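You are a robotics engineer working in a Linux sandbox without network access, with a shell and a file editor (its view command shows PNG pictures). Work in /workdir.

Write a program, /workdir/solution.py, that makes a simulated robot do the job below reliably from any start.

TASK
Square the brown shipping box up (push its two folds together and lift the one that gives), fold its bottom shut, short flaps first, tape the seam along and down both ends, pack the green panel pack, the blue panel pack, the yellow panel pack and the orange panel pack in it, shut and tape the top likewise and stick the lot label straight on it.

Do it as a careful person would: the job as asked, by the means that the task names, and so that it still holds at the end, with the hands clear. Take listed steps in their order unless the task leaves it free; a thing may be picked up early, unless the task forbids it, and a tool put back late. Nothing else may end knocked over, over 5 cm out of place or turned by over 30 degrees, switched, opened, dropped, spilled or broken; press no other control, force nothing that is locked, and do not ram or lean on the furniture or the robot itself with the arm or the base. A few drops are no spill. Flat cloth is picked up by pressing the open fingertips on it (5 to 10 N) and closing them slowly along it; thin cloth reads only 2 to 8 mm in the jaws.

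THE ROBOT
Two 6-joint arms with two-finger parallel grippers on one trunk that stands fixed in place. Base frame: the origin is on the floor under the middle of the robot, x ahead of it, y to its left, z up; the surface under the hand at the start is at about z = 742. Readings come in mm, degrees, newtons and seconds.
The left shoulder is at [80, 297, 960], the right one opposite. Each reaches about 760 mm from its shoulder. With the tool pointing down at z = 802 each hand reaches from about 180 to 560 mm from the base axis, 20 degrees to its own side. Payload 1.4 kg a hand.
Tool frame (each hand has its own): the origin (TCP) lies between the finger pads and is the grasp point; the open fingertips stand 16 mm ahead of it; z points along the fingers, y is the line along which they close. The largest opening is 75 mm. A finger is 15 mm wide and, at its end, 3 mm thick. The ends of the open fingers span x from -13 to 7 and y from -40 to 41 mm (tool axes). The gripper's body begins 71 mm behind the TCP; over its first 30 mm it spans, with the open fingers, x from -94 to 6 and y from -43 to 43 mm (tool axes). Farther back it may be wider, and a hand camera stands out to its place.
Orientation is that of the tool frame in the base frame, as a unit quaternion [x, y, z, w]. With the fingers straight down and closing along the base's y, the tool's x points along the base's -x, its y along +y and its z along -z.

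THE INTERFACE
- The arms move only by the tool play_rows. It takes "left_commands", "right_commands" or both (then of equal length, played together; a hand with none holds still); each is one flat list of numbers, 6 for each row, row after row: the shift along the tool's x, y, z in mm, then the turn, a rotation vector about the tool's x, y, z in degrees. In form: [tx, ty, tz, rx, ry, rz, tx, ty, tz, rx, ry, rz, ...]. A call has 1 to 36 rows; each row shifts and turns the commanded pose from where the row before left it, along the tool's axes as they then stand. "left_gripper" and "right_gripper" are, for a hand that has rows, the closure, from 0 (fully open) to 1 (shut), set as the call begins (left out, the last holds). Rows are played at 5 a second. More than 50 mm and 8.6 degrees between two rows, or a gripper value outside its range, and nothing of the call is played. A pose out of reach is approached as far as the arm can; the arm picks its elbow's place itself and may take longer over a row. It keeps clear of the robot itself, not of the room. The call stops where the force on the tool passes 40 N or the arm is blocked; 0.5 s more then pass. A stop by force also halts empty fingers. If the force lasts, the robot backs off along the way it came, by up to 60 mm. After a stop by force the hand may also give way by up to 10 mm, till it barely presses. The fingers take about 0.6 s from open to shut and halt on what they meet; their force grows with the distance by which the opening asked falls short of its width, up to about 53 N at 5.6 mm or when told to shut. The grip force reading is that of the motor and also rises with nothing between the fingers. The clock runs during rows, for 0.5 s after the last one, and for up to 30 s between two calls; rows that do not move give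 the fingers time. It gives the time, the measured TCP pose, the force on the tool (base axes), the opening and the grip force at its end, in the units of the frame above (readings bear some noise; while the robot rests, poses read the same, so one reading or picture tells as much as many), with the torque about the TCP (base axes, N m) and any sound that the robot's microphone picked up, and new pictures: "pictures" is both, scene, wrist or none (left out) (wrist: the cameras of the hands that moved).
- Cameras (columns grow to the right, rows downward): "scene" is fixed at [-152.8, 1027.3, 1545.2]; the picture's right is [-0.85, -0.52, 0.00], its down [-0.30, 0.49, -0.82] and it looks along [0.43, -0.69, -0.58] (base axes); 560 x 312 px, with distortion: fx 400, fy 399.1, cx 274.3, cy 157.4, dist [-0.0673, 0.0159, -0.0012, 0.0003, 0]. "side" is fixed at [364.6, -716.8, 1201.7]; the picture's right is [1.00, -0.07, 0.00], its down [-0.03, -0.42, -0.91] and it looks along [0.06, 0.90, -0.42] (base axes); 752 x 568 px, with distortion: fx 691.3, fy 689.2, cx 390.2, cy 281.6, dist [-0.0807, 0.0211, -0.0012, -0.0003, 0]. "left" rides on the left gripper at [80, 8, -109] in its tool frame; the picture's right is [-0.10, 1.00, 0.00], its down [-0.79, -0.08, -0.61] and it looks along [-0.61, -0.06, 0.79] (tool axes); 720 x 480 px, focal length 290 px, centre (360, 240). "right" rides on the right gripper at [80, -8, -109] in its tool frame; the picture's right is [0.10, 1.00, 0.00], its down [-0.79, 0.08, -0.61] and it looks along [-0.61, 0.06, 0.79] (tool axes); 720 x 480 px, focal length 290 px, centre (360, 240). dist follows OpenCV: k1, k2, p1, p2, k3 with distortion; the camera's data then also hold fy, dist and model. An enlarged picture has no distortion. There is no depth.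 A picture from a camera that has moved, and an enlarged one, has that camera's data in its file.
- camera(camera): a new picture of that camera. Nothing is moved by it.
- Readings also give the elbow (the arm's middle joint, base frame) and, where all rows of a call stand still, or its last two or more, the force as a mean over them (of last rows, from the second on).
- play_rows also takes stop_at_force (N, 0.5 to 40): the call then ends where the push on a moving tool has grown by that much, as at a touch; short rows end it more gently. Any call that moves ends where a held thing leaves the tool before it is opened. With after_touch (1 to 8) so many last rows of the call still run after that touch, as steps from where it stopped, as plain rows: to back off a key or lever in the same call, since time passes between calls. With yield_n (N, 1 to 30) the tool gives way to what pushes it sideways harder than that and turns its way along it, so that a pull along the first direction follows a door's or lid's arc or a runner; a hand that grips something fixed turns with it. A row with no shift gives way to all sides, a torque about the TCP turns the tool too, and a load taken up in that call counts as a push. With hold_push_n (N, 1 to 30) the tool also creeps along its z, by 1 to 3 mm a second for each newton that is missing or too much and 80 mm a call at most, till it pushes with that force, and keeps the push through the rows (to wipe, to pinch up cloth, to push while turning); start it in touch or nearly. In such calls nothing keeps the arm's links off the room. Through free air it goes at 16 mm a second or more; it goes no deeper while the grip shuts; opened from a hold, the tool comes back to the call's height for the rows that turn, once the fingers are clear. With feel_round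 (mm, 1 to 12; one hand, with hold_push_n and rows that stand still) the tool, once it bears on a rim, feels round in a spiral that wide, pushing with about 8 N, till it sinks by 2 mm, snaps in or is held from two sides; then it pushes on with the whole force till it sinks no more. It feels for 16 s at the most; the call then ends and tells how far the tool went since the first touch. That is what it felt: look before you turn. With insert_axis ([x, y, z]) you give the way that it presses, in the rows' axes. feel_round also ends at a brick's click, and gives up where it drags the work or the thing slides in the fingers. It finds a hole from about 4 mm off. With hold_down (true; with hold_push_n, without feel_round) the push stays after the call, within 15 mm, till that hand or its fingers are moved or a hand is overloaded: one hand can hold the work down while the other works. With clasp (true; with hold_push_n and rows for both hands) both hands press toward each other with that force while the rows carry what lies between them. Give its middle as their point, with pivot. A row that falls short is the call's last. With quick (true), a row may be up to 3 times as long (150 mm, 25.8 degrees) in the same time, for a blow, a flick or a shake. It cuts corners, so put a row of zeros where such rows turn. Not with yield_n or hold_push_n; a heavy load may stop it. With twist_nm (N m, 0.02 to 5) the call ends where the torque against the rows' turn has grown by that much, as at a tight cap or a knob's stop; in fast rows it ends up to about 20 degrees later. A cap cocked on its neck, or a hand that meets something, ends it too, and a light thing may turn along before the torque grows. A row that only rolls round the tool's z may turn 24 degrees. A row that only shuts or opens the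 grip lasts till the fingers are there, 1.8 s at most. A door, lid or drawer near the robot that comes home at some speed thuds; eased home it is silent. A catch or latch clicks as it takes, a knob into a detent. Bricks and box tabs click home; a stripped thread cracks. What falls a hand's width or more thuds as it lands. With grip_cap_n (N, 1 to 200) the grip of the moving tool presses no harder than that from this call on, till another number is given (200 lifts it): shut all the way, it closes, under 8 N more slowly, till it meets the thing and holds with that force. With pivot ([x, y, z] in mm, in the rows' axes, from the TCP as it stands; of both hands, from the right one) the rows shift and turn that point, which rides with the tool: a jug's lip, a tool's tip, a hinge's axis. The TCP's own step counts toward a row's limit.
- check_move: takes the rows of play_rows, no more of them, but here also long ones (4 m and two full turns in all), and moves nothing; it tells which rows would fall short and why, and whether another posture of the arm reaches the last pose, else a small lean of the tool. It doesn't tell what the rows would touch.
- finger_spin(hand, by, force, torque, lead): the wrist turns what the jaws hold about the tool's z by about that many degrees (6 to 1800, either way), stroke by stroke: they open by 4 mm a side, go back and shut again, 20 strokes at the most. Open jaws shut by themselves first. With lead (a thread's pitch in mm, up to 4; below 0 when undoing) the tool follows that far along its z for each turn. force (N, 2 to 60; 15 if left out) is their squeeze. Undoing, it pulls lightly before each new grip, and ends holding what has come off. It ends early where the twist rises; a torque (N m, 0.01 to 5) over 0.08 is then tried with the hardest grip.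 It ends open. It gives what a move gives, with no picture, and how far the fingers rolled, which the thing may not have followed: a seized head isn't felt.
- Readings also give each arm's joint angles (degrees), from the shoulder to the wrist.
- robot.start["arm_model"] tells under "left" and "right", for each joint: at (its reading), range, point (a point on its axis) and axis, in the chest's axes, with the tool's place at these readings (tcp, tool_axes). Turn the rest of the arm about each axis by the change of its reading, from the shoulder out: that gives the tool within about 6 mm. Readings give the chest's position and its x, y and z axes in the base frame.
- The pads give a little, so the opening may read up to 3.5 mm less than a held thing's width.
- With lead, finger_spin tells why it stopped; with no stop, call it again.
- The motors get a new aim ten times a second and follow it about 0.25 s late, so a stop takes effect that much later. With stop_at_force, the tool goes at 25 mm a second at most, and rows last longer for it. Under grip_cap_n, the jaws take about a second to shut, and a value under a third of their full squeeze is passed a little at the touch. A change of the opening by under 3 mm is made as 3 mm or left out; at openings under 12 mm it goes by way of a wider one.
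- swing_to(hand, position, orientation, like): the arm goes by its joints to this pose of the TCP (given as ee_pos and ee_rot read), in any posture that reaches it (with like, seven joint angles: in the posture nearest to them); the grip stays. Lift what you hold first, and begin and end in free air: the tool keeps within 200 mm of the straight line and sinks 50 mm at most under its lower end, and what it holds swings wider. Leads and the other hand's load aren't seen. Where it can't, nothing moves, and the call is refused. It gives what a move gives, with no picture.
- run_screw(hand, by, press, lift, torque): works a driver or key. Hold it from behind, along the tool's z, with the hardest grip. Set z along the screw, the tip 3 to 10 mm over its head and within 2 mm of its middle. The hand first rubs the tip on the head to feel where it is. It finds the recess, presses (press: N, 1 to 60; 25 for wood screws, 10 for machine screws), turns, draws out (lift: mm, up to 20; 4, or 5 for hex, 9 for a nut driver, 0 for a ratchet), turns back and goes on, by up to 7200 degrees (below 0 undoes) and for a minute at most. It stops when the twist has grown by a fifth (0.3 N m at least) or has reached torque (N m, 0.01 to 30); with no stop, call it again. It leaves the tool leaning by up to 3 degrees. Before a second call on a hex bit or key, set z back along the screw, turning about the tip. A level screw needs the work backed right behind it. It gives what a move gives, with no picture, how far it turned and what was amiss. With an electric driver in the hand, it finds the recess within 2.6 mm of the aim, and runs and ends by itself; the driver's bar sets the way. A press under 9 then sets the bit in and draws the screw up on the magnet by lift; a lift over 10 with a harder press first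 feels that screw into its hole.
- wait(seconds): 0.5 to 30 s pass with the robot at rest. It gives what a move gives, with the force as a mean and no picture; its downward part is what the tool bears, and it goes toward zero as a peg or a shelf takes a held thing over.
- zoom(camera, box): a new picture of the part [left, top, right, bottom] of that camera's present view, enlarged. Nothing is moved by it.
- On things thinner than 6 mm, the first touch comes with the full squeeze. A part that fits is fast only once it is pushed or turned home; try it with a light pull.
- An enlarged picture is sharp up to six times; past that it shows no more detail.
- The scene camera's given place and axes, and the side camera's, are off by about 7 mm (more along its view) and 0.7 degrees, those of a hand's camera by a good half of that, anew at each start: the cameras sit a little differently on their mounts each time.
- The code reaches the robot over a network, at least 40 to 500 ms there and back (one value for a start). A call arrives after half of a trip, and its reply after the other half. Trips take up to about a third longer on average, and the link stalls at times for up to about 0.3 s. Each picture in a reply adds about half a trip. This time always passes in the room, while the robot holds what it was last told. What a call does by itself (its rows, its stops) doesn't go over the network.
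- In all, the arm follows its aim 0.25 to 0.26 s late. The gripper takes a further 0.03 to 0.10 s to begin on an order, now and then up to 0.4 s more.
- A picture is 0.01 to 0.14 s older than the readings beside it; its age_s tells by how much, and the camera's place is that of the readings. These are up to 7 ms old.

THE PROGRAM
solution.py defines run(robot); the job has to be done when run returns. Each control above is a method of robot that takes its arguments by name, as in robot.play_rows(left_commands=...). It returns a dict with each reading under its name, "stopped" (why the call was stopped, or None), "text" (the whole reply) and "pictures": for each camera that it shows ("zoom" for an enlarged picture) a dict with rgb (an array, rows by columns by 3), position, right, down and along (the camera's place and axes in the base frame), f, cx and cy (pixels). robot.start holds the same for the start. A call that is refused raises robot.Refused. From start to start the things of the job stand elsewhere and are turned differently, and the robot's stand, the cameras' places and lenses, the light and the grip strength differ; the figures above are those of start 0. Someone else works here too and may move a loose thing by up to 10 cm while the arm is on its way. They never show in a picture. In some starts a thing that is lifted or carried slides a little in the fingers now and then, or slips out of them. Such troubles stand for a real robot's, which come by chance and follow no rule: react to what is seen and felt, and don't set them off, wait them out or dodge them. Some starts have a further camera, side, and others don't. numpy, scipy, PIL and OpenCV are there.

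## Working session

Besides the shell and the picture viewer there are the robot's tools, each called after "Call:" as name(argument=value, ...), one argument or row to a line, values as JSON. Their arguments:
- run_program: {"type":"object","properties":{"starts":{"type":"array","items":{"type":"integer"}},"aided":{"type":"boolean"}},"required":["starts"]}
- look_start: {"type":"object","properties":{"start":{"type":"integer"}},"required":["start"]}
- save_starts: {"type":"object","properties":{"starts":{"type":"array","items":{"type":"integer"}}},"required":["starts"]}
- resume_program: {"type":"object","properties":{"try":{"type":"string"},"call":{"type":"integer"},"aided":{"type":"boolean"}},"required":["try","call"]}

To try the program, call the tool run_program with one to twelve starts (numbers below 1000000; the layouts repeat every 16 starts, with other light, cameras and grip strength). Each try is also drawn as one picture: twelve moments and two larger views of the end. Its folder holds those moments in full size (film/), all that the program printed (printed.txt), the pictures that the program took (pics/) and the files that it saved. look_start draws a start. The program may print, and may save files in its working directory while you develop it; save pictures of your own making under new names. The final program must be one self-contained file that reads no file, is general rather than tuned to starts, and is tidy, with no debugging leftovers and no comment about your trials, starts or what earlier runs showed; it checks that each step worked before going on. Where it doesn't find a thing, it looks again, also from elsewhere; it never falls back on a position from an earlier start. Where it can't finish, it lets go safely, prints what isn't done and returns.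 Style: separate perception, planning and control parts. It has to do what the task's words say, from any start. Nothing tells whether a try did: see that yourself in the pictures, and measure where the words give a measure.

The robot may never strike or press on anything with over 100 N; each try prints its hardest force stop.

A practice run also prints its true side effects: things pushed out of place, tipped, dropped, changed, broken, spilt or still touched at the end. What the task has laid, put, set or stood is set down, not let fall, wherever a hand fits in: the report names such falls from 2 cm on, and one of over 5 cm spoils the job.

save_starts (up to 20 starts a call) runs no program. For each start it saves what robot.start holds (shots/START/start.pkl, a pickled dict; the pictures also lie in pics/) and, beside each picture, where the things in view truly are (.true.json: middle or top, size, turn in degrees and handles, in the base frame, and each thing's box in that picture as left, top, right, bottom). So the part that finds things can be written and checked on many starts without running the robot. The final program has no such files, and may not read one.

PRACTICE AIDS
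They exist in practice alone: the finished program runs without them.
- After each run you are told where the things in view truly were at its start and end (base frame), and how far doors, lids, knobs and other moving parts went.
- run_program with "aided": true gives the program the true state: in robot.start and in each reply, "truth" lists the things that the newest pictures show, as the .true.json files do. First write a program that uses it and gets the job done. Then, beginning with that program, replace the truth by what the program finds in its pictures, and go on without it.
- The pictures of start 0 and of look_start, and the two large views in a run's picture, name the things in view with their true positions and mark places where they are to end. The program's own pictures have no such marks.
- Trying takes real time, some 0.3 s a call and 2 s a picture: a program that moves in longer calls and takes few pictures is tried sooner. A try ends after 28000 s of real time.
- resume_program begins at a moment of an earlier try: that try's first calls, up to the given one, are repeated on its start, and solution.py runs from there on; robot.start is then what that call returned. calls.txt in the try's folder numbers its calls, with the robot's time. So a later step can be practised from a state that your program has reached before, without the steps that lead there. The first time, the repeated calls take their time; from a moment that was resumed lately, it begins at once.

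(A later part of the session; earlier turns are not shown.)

```bash
cd /workdir && wc -l src/*.py && cat build.py
```

```text
   131 src/10_geometry.py
   109 src/20_arm.py
   138 src/25_things.py
   104 src/30_view.py
   192 src/40_calibration.py
   130 src/45_fitting.py
   158 src/47_scene.py
   339 src/55_strokes.py
   124 src/60_clearance.py
   327 src/65_planner.py
   188 src/70_control.py
   191 src/80_worker.py
   523 src/90_job.py
  2654 total
#!/usr/bin/env python3
# build.py final | [RUN_START:CALL | RUN_START@STEP ...] [first=N] [last=N] [extra files]
import sys,glob,pickle,os
src=''.join(open(f).read() for f in sorted(glob.glob('/workdir/src/*.py')))
out=os.environ.get('OUT','/workdir/solution.py')
if sys.argv[1:]!=['final']:
    opt=dict(first=None,last=99); R=None; extra=''
    for a in sys.argv[1:]:
        if '=' in a: opt[a.split('=')[0]]=int(a.split('=')[1])
        elif a.endswith('.py'): extra+=open(a).read()
        else:
            run,k=a.replace('@',':').split(':'); run,_,st=run.partition('_'); d=glob.glob(f'/workdir/runs/{int(run):03d}_start{st or "*"}')[0]
            log=pickle.load(open(d+'/log.pkl','rb'))
            e=[x for x in log if (any(s.startswith(f'STEP {k} ') for s in x['say']) or x is log[-1] if '@' in a else x['n']==int(k))][0]
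            R=dict(n=e['n'],truth=e['truth'],job=e['job'],step=e['step'],read={k:v for k,v in e.items() if k.startswith(('left','right','time','stopped'))})
            print('resume',os.path.basename(d),'call',e['n'],'step',e['step'])
    src+='\nimport pickle\nRESUME=pickle.loads(%r)\nFIRST,LAST=%r,%r\n'%(pickle.dumps(R),opt['first'],opt['last'])+open('/workdir/dev/harness.py').read()+extra
compile(src,'solution.py','exec'); open(out,'w').write(src)
```

```bash
cd /workdir && cat src/90_job.py
```

```text
# ======================================================================================
# Control: the job
# ======================================================================================


class Job(Worker):
    """The steps of the job; each one looks before it acts and checks what it has done."""

    def __init__(self, robot):
        super().__init__(robot)
        self.spot = self.room = self.gun_home = self.label_place = None
        self.packed = []

    def steps(self):
        return [('look the table over', self.survey), ('square the box up', self.square), ('stand it bottom up', self.stand_up),
                ('fold the bottom shut', self.fold_bottom), ('tape the bottom', partial(self.tape, self.fold_bottom)),
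                ('turn the box upright', self.flip),
                *[('pack the %s panel pack' % colour, partial(self.pack, colour)) for colour in PACK_COLOURS],
                ('fold the top shut', self.fold_top), ('tape the top', partial(self.tape, self.fold_top)),
                ('put the tape gun back', self.return_gun),
                ('lay the lot label on', self.lay_label), ('press it down', self.press_label), ('take the hands clear', self.finish)]

    # ---- getting ready

    def calibrate(self):
        """Measures both arms' errors by viewing the still scene from many postures; gives the scene's points."""
        rig, postures = self.rig, np.array(CALIBRATION_POSTURES, float)
        for hand in sorted(HANDS, key=lambda hand: -SIDE[hand] * rig.tool(hand).p[1]):
            rig.arms[hand].errors[:] = 0
            rig.travel(hand, rig.arms[hand].forward(postures[0]), self.scene.blocks(), WIDEST)
        views = []
        for posture in postures:
            rig.sweep({hand: [posture] for hand in HANDS})
            views += rig.look(*HANDS)
        points, sound = calibrate_arms(rig.arms, views)
        if not sound:
            raise Setback('the arms could not be calibrated')
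        return points

    def survey(self):
        self.scene.fixed = FURNITURE + [find_card(self.calibrate()), NOT_YET_SEEN[1]]
        views = self.look_around()
        for name in self.scene:
            self.note(name, views)
        error = height_error(self.scene, views)
        for arm in self.rig.arms.values():
            arm.errors[8] -= error
        for view in views:
            view.place()
        for name in self.scene:
            self.find(name, views)
        self.scene.fixed, self.scene.table = self.scene.fixed[:-1], find_table(views)
        self.spot, self.room = self.plan.work_spot()
        self.gun_home = self.scene['tape gun'].pose

    def hand_for(self, colour):
        return 'left' if self.locate(colour).pose.p[1] > self.spot.p[1] else 'right'

    def take_pack(self, hand, colour, tilts):
        self.take(hand, colour, lambda thing: need(*self.plan.pack_grip(thing, hand, tilts), 'grip the %s' % title(colour), -10))

    def free_pack(self, hand, colour):
        """Pushes a pack away from whatever keeps the fingers from closing round it."""
        goal, motion = self.plan.freeing(self.scene[colour], hand)
        self.go(hand, motion.steps[0], 0)
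        self.rig.move(hand, *motion.steps[1:], step=8)
        self.scene[colour].pose = goal
        self.face(hand, goal.p, heading(outward(hand, goal.p)), 230, 62)
        self.find(colour, self.rig.look(hand))

    def move_pack(self, colour, room):
        """Sets a pack down out of the way, where it is easy to pick up."""
        hand = self.hand_for(colour)
        if self.plan.pack_grip(self.scene[colour], hand, ANY_TILT)[1] < -8:
            self.free_pack(hand, colour)
        self.take_pack(hand, colour, ANY_TILT)
        load = self.rig.loads[hand]
        grips = [load.grip, Pose(load.grip.p, axes(-EZ, load.grip.R[:, 0] * EX))]
        self.set_down(hand, self.plan.parking(load.thing, hand, grips, room, range(0, 360, 45)))

    def make_room(self, room):
        for name in self.plan.in_the_way(room):
            self.persist(self.turn_gun if name == 'tape gun' else partial(self.move_pack, name), np.vstack([room, self.room]))

    # ---- squaring the box up

    def square(self):
        """Opens the flat box and works its corners till they stay square."""
        box = self.see_box(sleeve(self.scene['box'].joints[0]))
        for height in (-1, -2.3, .2, -1.6, -.4, -3, -1, -2, 0):
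            box, shift = self.lay_sleeve_out(box)
            if box.joints[0] < 5:
                self.part_folds(box.pose, height)
                box = self.see_box(sleeve(12))
            else:
                self.raise_fold(box.pose, box.joints[0], shift)
                box = self.see_box(sleeve(88), box.pose @ Pose(EX * shift))
            if box.joints[0] > 82:
                return
        raise Failure('the box does not open')

    def lay_sleeve_out(self, box):
        """Draws the flat box to where both hands reach its folds, and clears the room round it."""
        for may_drag in (True, True, False):
            goal, shift, room = self.plan.squaring_plan(box.pose, self.spot, may_drag and box.joints[0] < 5)
            self.make_room(room)
            if goal is box.pose:
                return box, shift
            self.perform([Motion(hand, dragging_path(box.pose, goal, hand)) for hand in HANDS], 7)
            box = self.see_box(pose=goal)

    def part_folds(self, flat, height):
        """Pushes the folds together, harder and harder, and lifts the right one; that takes a push right on its crease."""
        rig = self.rig
        for hand, step in fold_pinch(flat, 2, 0, 12).items():
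            self.go(hand, step.moved(EZ * 30), 0)
        self.confirm_box()
        height += self.feel_height(flat)

        def pinch(*how):
            left, right = fold_pinch(flat, *how).values()
            return {'left': [left], 'right': [right.moved(EZ * height)]}

        def closing():
            return sum(rig.overshoot(hand) for hand in HANDS)
        rig.follow(pinch(2, 0, 12), step=7)
        rig.settle('right', .7)
        for force in (1, 5):
            rig.follow(pinch(2, force), step=4)
        slack = closing()
        for force in (8, 11, 14, 17, 20) if slack < 18 else ():
            rig.follow(pinch(30, force), step=4)
            if closing() > np.clip(slack, -4, 8) - 7:
                rig.follow(together([fold_raising(flat, angle, fold_lift) for angle in (50, 62)]), step=7)
                break
        rig.follow(together([fold_pinch(flat, 30, 2), fold_pinch(flat, 12, 0, 12)]), step=8)
        rig.follow({hand: [rig.target(hand).moved(EZ * 40)] for hand in HANDS})

    def feel_height(self, flat):
        """How much higher than expected the right fingertip finds the flat box's top."""
        rig = self.rig
        top = [fold_lift(flat @ Pose((-165, 0, 4.5 + above)), 2, -EZ * force) for above, force in ((20, 0), (0, 0), (0, 4))]
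        rig.move('right', top[0])
        rig.move('right', *top[1:], step=6, rest=1)
        error = np.clip(-rig.overshoot('right'), -6, 6)
        rig.move('right', top[0], fold_pinch(flat, 2, 0, 12)['right'].moved(EZ * 25))
        return error

    def raise_fold(self, flat, angle, shift):
        """Raises the right fold and bends the corners past square, so that they spring back to it."""
        strokes = squaring_strokes(flat, shift, angle)
        for hand, opening in zip(HANDS, (0, HOOK_OPENING)):
            self.go(hand, strokes['ready'][hand][0], opening)
        self.confirm_box()
        for name, stroke in strokes.items():
            self.rig.follow(stroke, step=14 if name == 'leave' else 8, rest=4 * (name == 'bend'))

    def stand_up(self):
        tube = self.see_box()
        if self.plan.both(self.plan.roll, tube.pose, self.spot, *MOVABLE)[1] < -8:
            goal = self.plan.rolling_start(tube.pose, self.spot)
            self.move_box(self.plan.align, goal, 'turn the sleeve')
            self.see_box(pose=goal)
        self.move_box(self.plan.roll, self.spot, 'stand the box up')
        standing = standing_box(UPTURNED_RIM, spread=6, variants=[partial(sleeve, 88)])
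        if self.see_box(standing, at_height(self.spot, UPTURNED_RIM)) is not standing:
            raise Setback('the box has not stood up')
        self.scene.put(standing_box(UPTURNED_RIM), standing.pose)

    def move_box(self, way, goal, what):
        motions = need(*self.plan.both(way, self.scene['box'].pose, goal, *MOVABLE), what, -8)
        self.make_room(np.vstack([self.plan.swept(motions), self.room]))
        self.perform(motions)

    def turn_box(self, yaw, tolerance):
        """Turns the standing box on the spot with a fingertip at each of two opposite corners."""
        for _ in range(ATTEMPTS):
            box = self.scene['box'].pose
            if abs(wrap(yaw - box.yaw)) < tolerance:
                return
            across = level((yaw + box.yaw) / 2 + 90)
            goal = flat_pose(box.p + across * np.clip((self.spot.p - box.p) @ across, -15, 15), yaw)
            motions, score = self.plan.both(self.plan.spin, box, goal)
            if score < 8:
                motions, score = max((motions, score), self.plan.both(self.plan.spin, box, flat_pose(box.p, yaw), ends=True),
                                     key=lambda plan: plan[1])
            self.perform(need(motions, score, 'turn the box'))
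            self.see_box(pose=goal)

    def slide_box_back(self):
        self.turn_box(facing_robot(*self.scene['box'].pose.p[:2]).yaw, 8)
        self.move_box(self.plan.shove, self.spot, 'slide the box back')
        return self.see_box(pose=at_height(self.spot, self.scene['box'].z))

    def box_on_spot(self):
        """Looks at the standing box, and slides it back to the work spot if it has strayed."""
        box = self.see_box()
        return self.slide_box_back() if at_height(self.spot, box.z).gap(box.pose)[0] > 45 else box

    def flip(self):
        self.turn_box(facing_robot(*self.see_box().pose.p[:2]).yaw, 4)
        if self.plan.both(self.plan.flip, self.scene['box'].pose, self.spot, *MOVABLE)[1] < 0:
            self.slide_box_back()
        self.move_box(self.plan.flip, self.spot, 'turn the box over')
        box = self.see_box(standing_box(UPRIGHT_RIM), at_height(self.spot, UPRIGHT_RIM)).pose
        if shows_taped_top(self.rig.look(*HANDS), at_height(box, UPTURNED_RIM)):
            self.scene.put(standing_box(UPTURNED_RIM, 90, 90), at_height(box, UPTURNED_RIM))
            raise Setback('the box has not turned over')

    # ---- folding flaps

    def crease(self, box, hands, start):
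        """Bends short flaps from this angle far down into the box, so that they spring back to about level."""
        rig = self.rig
        rig.follow({hand: [short_flap(box, hand, a, force=4.5) for a in [*range(start, 161, 10), 166]] for hand in hands}, step=10, rest=3)
        rig.follow({hand: [short_flap(box, hand, a) for a in range(156, 55, -10)]
                    + [short_flap(box, hand, 55, 60), short_flap(box, hand, 10, 100)] for hand in hands}, step=14)

    def fold_long(self, box, hands):
        """Folds long flaps down, the near one ahead, pressing as hard as each crease asks; tells whether they went."""
        rig, at = self.rig, partial(long_flap, box.pose)
        angles = {hand: long_flap_angles(box)[hand] for hand in hands}
        before = {hand: max(angle - 18, -10) for hand, angle in angles.items()}
        forces = dict.fromkeys(hands, 5.5)
        for hand in hands:
            self.go(hand, at(hand, before[hand], 0, 95), FLAP_OPENING[hand])
        rig.follow({hand: [at(hand, before[hand])] for hand in hands}, step=10)
        for _ in range(20):
            limits = {'left': angles.get('right', 90) / 1.3 if angles.get('right', 90) < 80 else 90, 'right': angles.get('left', 90) * 1.3}
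            aims = {hand: min(angles[hand] + 13, limits[hand] + 13, 90) for hand in hands}
            rig.follow({hand: [at(hand, aims[hand], forces[hand])] for hand in hands}, step=8)
            for hand in hands:
                lag = -rig.overshoot(hand)
                angles[hand], forces[hand] = aims[hand] - lag, forces[hand] + lag / 7
            if max(angles[hand] - aims[hand] for hand in hands) > 30 or max(forces.values()) > 13:
                break
            if min(angles.values()) > 75:
                rig.follow({hand: [at(hand, 90, forces[hand] + 1)] for hand in hands}, step=8, rest=2)
                return True
        rig.follow({hand: [at(hand, min(aims[hand], 45), radius=80), at(hand, 0, radius=110)] for hand in hands}, step=12)
        return False

    def let_flaps_go(self, box):
        self.rig.follow({hand: [long_flap(box, hand, a, max(0, a - 48) / 7) for a in range(90, 29, -10)]
                         + [long_flap(box, hand, 30, 0, 95, 70)] for hand in HANDS}, step=10)
        if self.see_box(standing_box(box.p[2], 80, 48)).joints[3:].min() < 35:
            raise Setback('a long flap has not stayed folded')

    def start_short_flaps(self, box):
        """Bends both short flaps in far enough that they stay between the long ones and brace the open box."""
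        at = partial(short_flap_start, box)
        for hand in HANDS:
            self.go(hand, at(hand, -12, 0, 100), PAD_OPENING)
        self.confirm_box()
        self.rig.follow({hand: [at(hand, a, np.clip(a / 5, 0, 3.3)) for a in range(-12, 70, 9)]
                         + [at(hand, 50), at(hand, 20), at(hand, 10, 0, 95)] for hand in HANDS}, step=8)

    def fold_bottom(self):
        box = self.box_on_spot()
        if not any(long_flap_angles(box).values()):
            if box.joints[1:3].min() < 25:
                self.start_short_flaps(box.pose)
            for hand in HANDS:
                self.go(hand, short_flap(box.pose, hand, 10, 100), 0)
            self.rig.follow({hand: [short_flap(box.pose, hand, 25)] for hand in HANDS}, step=14)
            self.crease(box.pose, HANDS, 60)
            box = self.see_box(standing_box(UPTURNED_RIM, 85, 0))
        if not self.fold_long(box, HANDS):
            raise Setback('the long flaps are blocked')
        self.let_flaps_go(box.pose)

    def fold_top(self):
        """The packs leave room to crease the right short flap only; the left one is held down till a long flap covers it."""
        rig, box = self.rig, self.box_on_spot()
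        at = {'left': partial(short_flap, box.pose, 'left', aside=28), 'right': partial(short_flap, box.pose, 'right')}
        short_first = not any(long_flap_angles(box).values())
        if short_first:
            for hand in HANDS:
                self.go(hand, at[hand](-30, 55), 0)
            self.confirm_box()
            rig.follow({hand: [at[hand](a, force=np.clip(a / 5, 0, 4.5)) for a in range(-10, 91, 10)] for hand in HANDS}, step=10)
            rig.move('left', at['left'](96, 40, 5, 19), at['left'](96, 40, 14, 19), step=8)
            self.crease(box.pose, ['right'], 100)
            rig.move('left', at['left'](96, 40, 0, 25), at['left'](96, 60, 0, 30), at['left'](96, 60, 19, 30), step=8)
        if not self.fold_long(box, ['right']):
            raise Setback('the near flap is blocked')
        rig.move('right', *[long_flap(box.pose, 'right', 90, force, 38, 17) for force in (8, 19)], step=8)
        if short_first:
            rig.move('left', at['left'](90, 60, 0, 30), at['left'](60, 80, 0, 30), at['left'](10, 110), step=12)
        if not self.fold_long(box, ['left']):
            raise Setback('the far flap is blocked')
        self.let_flaps_go(box.pose)

    # ---- packing

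    def pack(self, colour):
        x, y, layer = PACK_SLOTS[len(self.packed)]
        slot = x, y, MAT_Z + 2 * BOARD + (self.packed[-2].size[2] if layer else 0)
        if self.scene[colour].pose or not self.lies_in_box(colour, slot):
            if not self.lies_in_box(colour, slot, self.put_in(colour, slot)):
                raise Setback('the %s is not seen in the box' % title(colour))
        self.packed.append(self.scene.pop(colour))

    def lies_in_box(self, colour, slot, views=()):
        """Whether these views, or else a look straight down, show a pack in the box."""
        box, top = self.scene['box'].pose, slot[2] + self.scene[colour].size[2]
        if not shows_pack(views, colour, box, top):
            self.face('right', box.p, box.yaw + 150, 270, 78)
            views = self.rig.look('right')
        return shows_pack(views, colour, box, top)

    def put_in(self, colour, slot):
        """Sets a pack down in its slot; gives a view of it from above."""
        rig, hand = self.rig, self.hand_for(colour)
        if self.plan.pack_grip(self.scene[colour], hand, UPRIGHT)[1] < 0:
            self.move_pack(colour, self.room)
        self.take_pack(hand, colour, UPRIGHT)
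        box = self.see_box().pose

        def way_in():
            self.check_load(hand)
            return need(*self.plan.packing(box, hand, rig.loads[hand], slot), 'reach into the box').steps
        entry, *inside = way_in()
        self.go(hand, entry, then=inside)
        *way, low, standing = way_in()
        rig.move(hand, *way, step=12)
        rig.settle(hand)
        rig.move(hand, low, step=9)
        rig.move(hand, standing, step=4)
        if rig.tool(hand).p[2] - standing.pose.p[2] > 15:
            rig.move(hand, *way[::-1], step=12)
            raise Setback('the %s does not go down' % title(colour))
        self.release(hand, rig.opening(hand) + 9)
        rig.move(hand, *way[::-1], step=15)
        return rig.look(hand)

    # ---- taping

    def lift_gun(self, *places):
        """Takes the gun in a grip that can lay it at these places."""
        self.take('right', 'tape gun', lambda gun: need(*self.plan.carry_grip(gun, *places), 'grip the tape gun', -8))
        return self.check_gun()

    def turn_gun(self, room):
        """Lays the gun out of the way, turned so that the wrist can take it in its working grip, or else put it right side up."""
        load = self.lift_gun()
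        grips = [TAIL_GRIP, *righting_path()[1::3]] if overturned(load.thing) else [WORK_GRIP]
        self.set_down('right', self.plan.parking(load.thing, 'right', [load.grip, *grips], room, (76, 90, 104, -76, -90, -104)))

    def upright_gun(self):
        """Finds the gun; if it has fallen plate up, it is first swung over by its tail in a loose grip."""
        if overturned(self.locate('tape gun')):
            self.turn_gun(self.room)
            self.take('right', 'tape gun', lambda gun: TAIL_GRIP, 10)
            load = self.rig.loads['right']
            load.centre, path = 0 * EZ, [load.thing.source @ pose for pose in righting_path()]
            self.rig.move('right', *path, step=12)
            self.let_lie('right', tape_gun(), at_height(path[-1] @ Pose(R=turn(EZ, 180)) @ TAIL_GRIP.inv(), GUN_Z))
        if overturned(self.scene['tape gun']):
            raise Setback('the tape gun still lies plate up')
        return self.scene['tape gun']

    def tape(self, fold_again):
        if self.box_on_spot().joints[3:].min() < 30:
            self.turn_box(self.spot.yaw, 8)
            fold_again()
        self.turn_box(TAPING_YAW, 7)
        gun = self.upright_gun()
        if self.plan.gripping(gun, gun.pose, 'right', WORK_GRIP) < 3:
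            self.persist(self.turn_gun, self.room)
        self.take('right', 'tape gun', lambda gun: WORK_GRIP)
        self.rig.move('right', (gun.source @ WORK_GRIP).moved(EZ * GUN_LIFT), step=15)
        self.check_gun()
        box = self.see_box().pose
        self.lay_tape(box)
        self.set_down('right', gun.source)
        views = self.watch_box((box.yaw - 10, box.yaw + 140))
        box = self.find('box', views)
        self.face('right', box.pose @ (HALF_LENGTH, 0, -28), box.pose.yaw + 160, 230, 40)
        if box.joints[3:].min() < 78 or (tape_contrasts(box.pose, views + self.rig.look('right')) < TAPE_CONTRAST).any():
            raise Setback('the tape does not run all along the seam and down both ends')

    def check_gun(self):
        if not self.check_load('right'):
            raise Setback('the tape gun has slid in the fingers')
        return self.rig.loads['right']

    def lay_tape(self, box):
        """Rolls tape up the right end, along the seam and down the left end, while the left hand holds the flaps and the box."""
        rig = self.rig
        steady = need(*self.plan.steadying(box, rig.loads['right']), 'hold the box for taping').steps
        self.go('right', taping_strokes(box, rig.loads['right'].grip)['ready'][0])
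        self.check_gun()
        self.go('left', seam_hold(box, 80), WIDEST)
        rig.move('left', seam_hold(box, 45), seam_hold(box, 30, 11), seam_hold(box, 0, 11), step=8, rest=2)
        self.scene.put(standing_box(box.p[2], 90, 90, 10), box)
        strokes = taping_strokes(box, self.check_gun().grip)
        self.roll_on(strokes['up'])
        self.roll_on(strokes['over'])
        rig.move('left', seam_hold(box), seam_hold(box, 30), step=12)
        self.go('left', steady[0], 0)
        rig.move('left', *steady[1:], step=8)
        rig.move('right', *strokes['along'], step=8)
        self.roll_on(strokes['down'] + strokes['cut'])
        rig.move('left', *steady[1::-1], step=12)
        rig.travel('left', self.rest_pose('left'), self.scene.blocks())
        rig.move('right', *strokes['off'], step=14)

    def roll_on(self, stroke):
        """Presses the roller on where the stroke begins to press, and shifts the rest to where the surface is felt to be."""
        rig = self.rig
        pressed = next(k for k, step in enumerate(stroke) if step.push.any()) + 2
        rig.move('right', *stroke[:pressed], step=8)
        beyond = rig.overshoot('right')
        if beyond > 20:
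            raise Setback('the roller finds nothing to press on')
        felt = unit(stroke[pressed].push) * np.clip(beyond, -5, 8)
        rig.move('right', *[step.moved(felt) for step in stroke[pressed:]], step=8)

    def return_gun(self):
        gun = self.upright_gun()
        if moved_much(self.gun_home, gun.pose, 15, 8):
            if self.plan.carry_grip(gun, self.gun_home)[1] < -8:
                self.turn_gun(self.room)
            self.lift_gun(self.gun_home)
            if moved_much(self.gun_home, self.set_down('right', self.gun_home).pose, 25, 12):
                raise Setback('the tape gun does not lie where it lay')

    # ---- labelling

    def lay_label(self):
        if self.label_place:
            return
        rig, box = self.rig, self.see_box().pose
        if not rig.loads['left']:
            self.peel_label(box)
        for _ in range(2):
            place, pitch = need(*self.plan.label_place(box, rig.loads['left'].grip), 'lay the label on')
            over, *lowering = label_lowering(place, pitch)
            self.square_label(over)
        self.hand_label_over(place, [pose @ rig.loads['left'].grip for pose in lowering])

    def peel_label(self, box):
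        rig, where = self.rig, self.scene['lot label'].pose.p
        self.face('left', where, heading(outward('left', where)), 230, 62)
        label = self.find('lot label', rig.look('left'))
        bearing, way, tilt = need(*self.plan.label_pinch(label, box), 'take the label')
        ready, pinch, *off = peeling_path(label.pose, label_grip(bearing, way, tilt))
        self.go('left', ready, LABEL_OPENING)
        rig.settle('left')
        rig.move('left', pinch, step=8)
        rig.settle('left')
        rig.grip('left', 0)
        rig.move('left', *off, step=6)
        rig.loads['left'] = Load(label, label_grip(bearing, way))

    def square_label(self, over):
        """Brings the label to this pose over its place, as the right camera sees it from above."""
        rig, label, grip = self.rig, self.scene['lot label'], self.rig.loads['left'].grip
        self.go('left', over @ grip)
        self.face('right', over.p, over.yaw - 130, 220, 72)
        twist = label_twist(label, rig.look('right'), rig.tool('left') @ grip.inv())
        rig.loads['left'] = twist and Load(label, twist.inv() @ grip)
        if not twist:
            raise Setback('the label is not in the fingers')
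        rig.move('left', over @ rig.loads['left'].grip, step=8)
        rig.settle('left')

    def hand_label_over(self, place, lowering):
        """Lays the label down, and lets go of it while a right fingertip holds it on the box."""
        rig = self.rig
        rig.move('left', *lowering, step=5)
        rig.loads['left'], self.label_place = None, place
        try:
            dab = label_dab(place, self.come_to_dab(), 25)
            rig.move('right', *dab[1:4], step=8)
        finally:
            rig.grip('left', 8)
        near, *farther = label_leaving(lowering[-1])
        rig.move('left', near, step=4)
        rig.move('left', *farther, step=10)
        rig.move('right', *dab[4:], step=8)

    def come_to_dab(self):
        R = need(*self.plan.dabbing(self.label_place, self.rig.spheres('left')), 'press the label on', -15)
        self.go('right', label_dab(self.label_place, R, 25)[0], 0)
        return R

    def press_label(self):
        self.go('left', self.rest_pose('left'))
        R = self.come_to_dab()
        self.rig.move('right', *[step for y in (25, 0, -30) for step in label_dab(self.label_place, R, y)], step=8)
        views = self.watch_box()
        stuck = fit_shape(self.scene['lot label'].shape, views, self.label_place)
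        if not stuck.sound() or abs(wrap(stuck.pose.yaw - self.find('box', views).pose.yaw, 90)) > 8:
            raise Failure('the label does not lie straight on the box')

    def finish(self):
        for hand in HANDS:
            self.go(hand, self.rest_pose(hand))

    def give_up(self):
        """Sets down what the hands hold and takes them out of the way."""
        self.recover()
        if self.rig.loads['left']:
            self.go('left', (self.scene['lot label'].pose @ self.rig.loads['left'].grip).moved(EZ * 15))
            self.release('left', LABEL_OPENING)
        self.finish()


def run(robot):
    job = Job(robot)
    steps = job.steps()
    try:
        while steps:
            job.persist(steps[0][1])
            steps.pop(0)
    except Failure as failure:
        print('Stopped because %s. Not done: %s.' % (failure, '; '.join(name for name, _ in steps)))
        try:
            job.persist(job.give_up)
        except Failure as failure:
            print('The hands could not be cleared because %s.' % failure)
```

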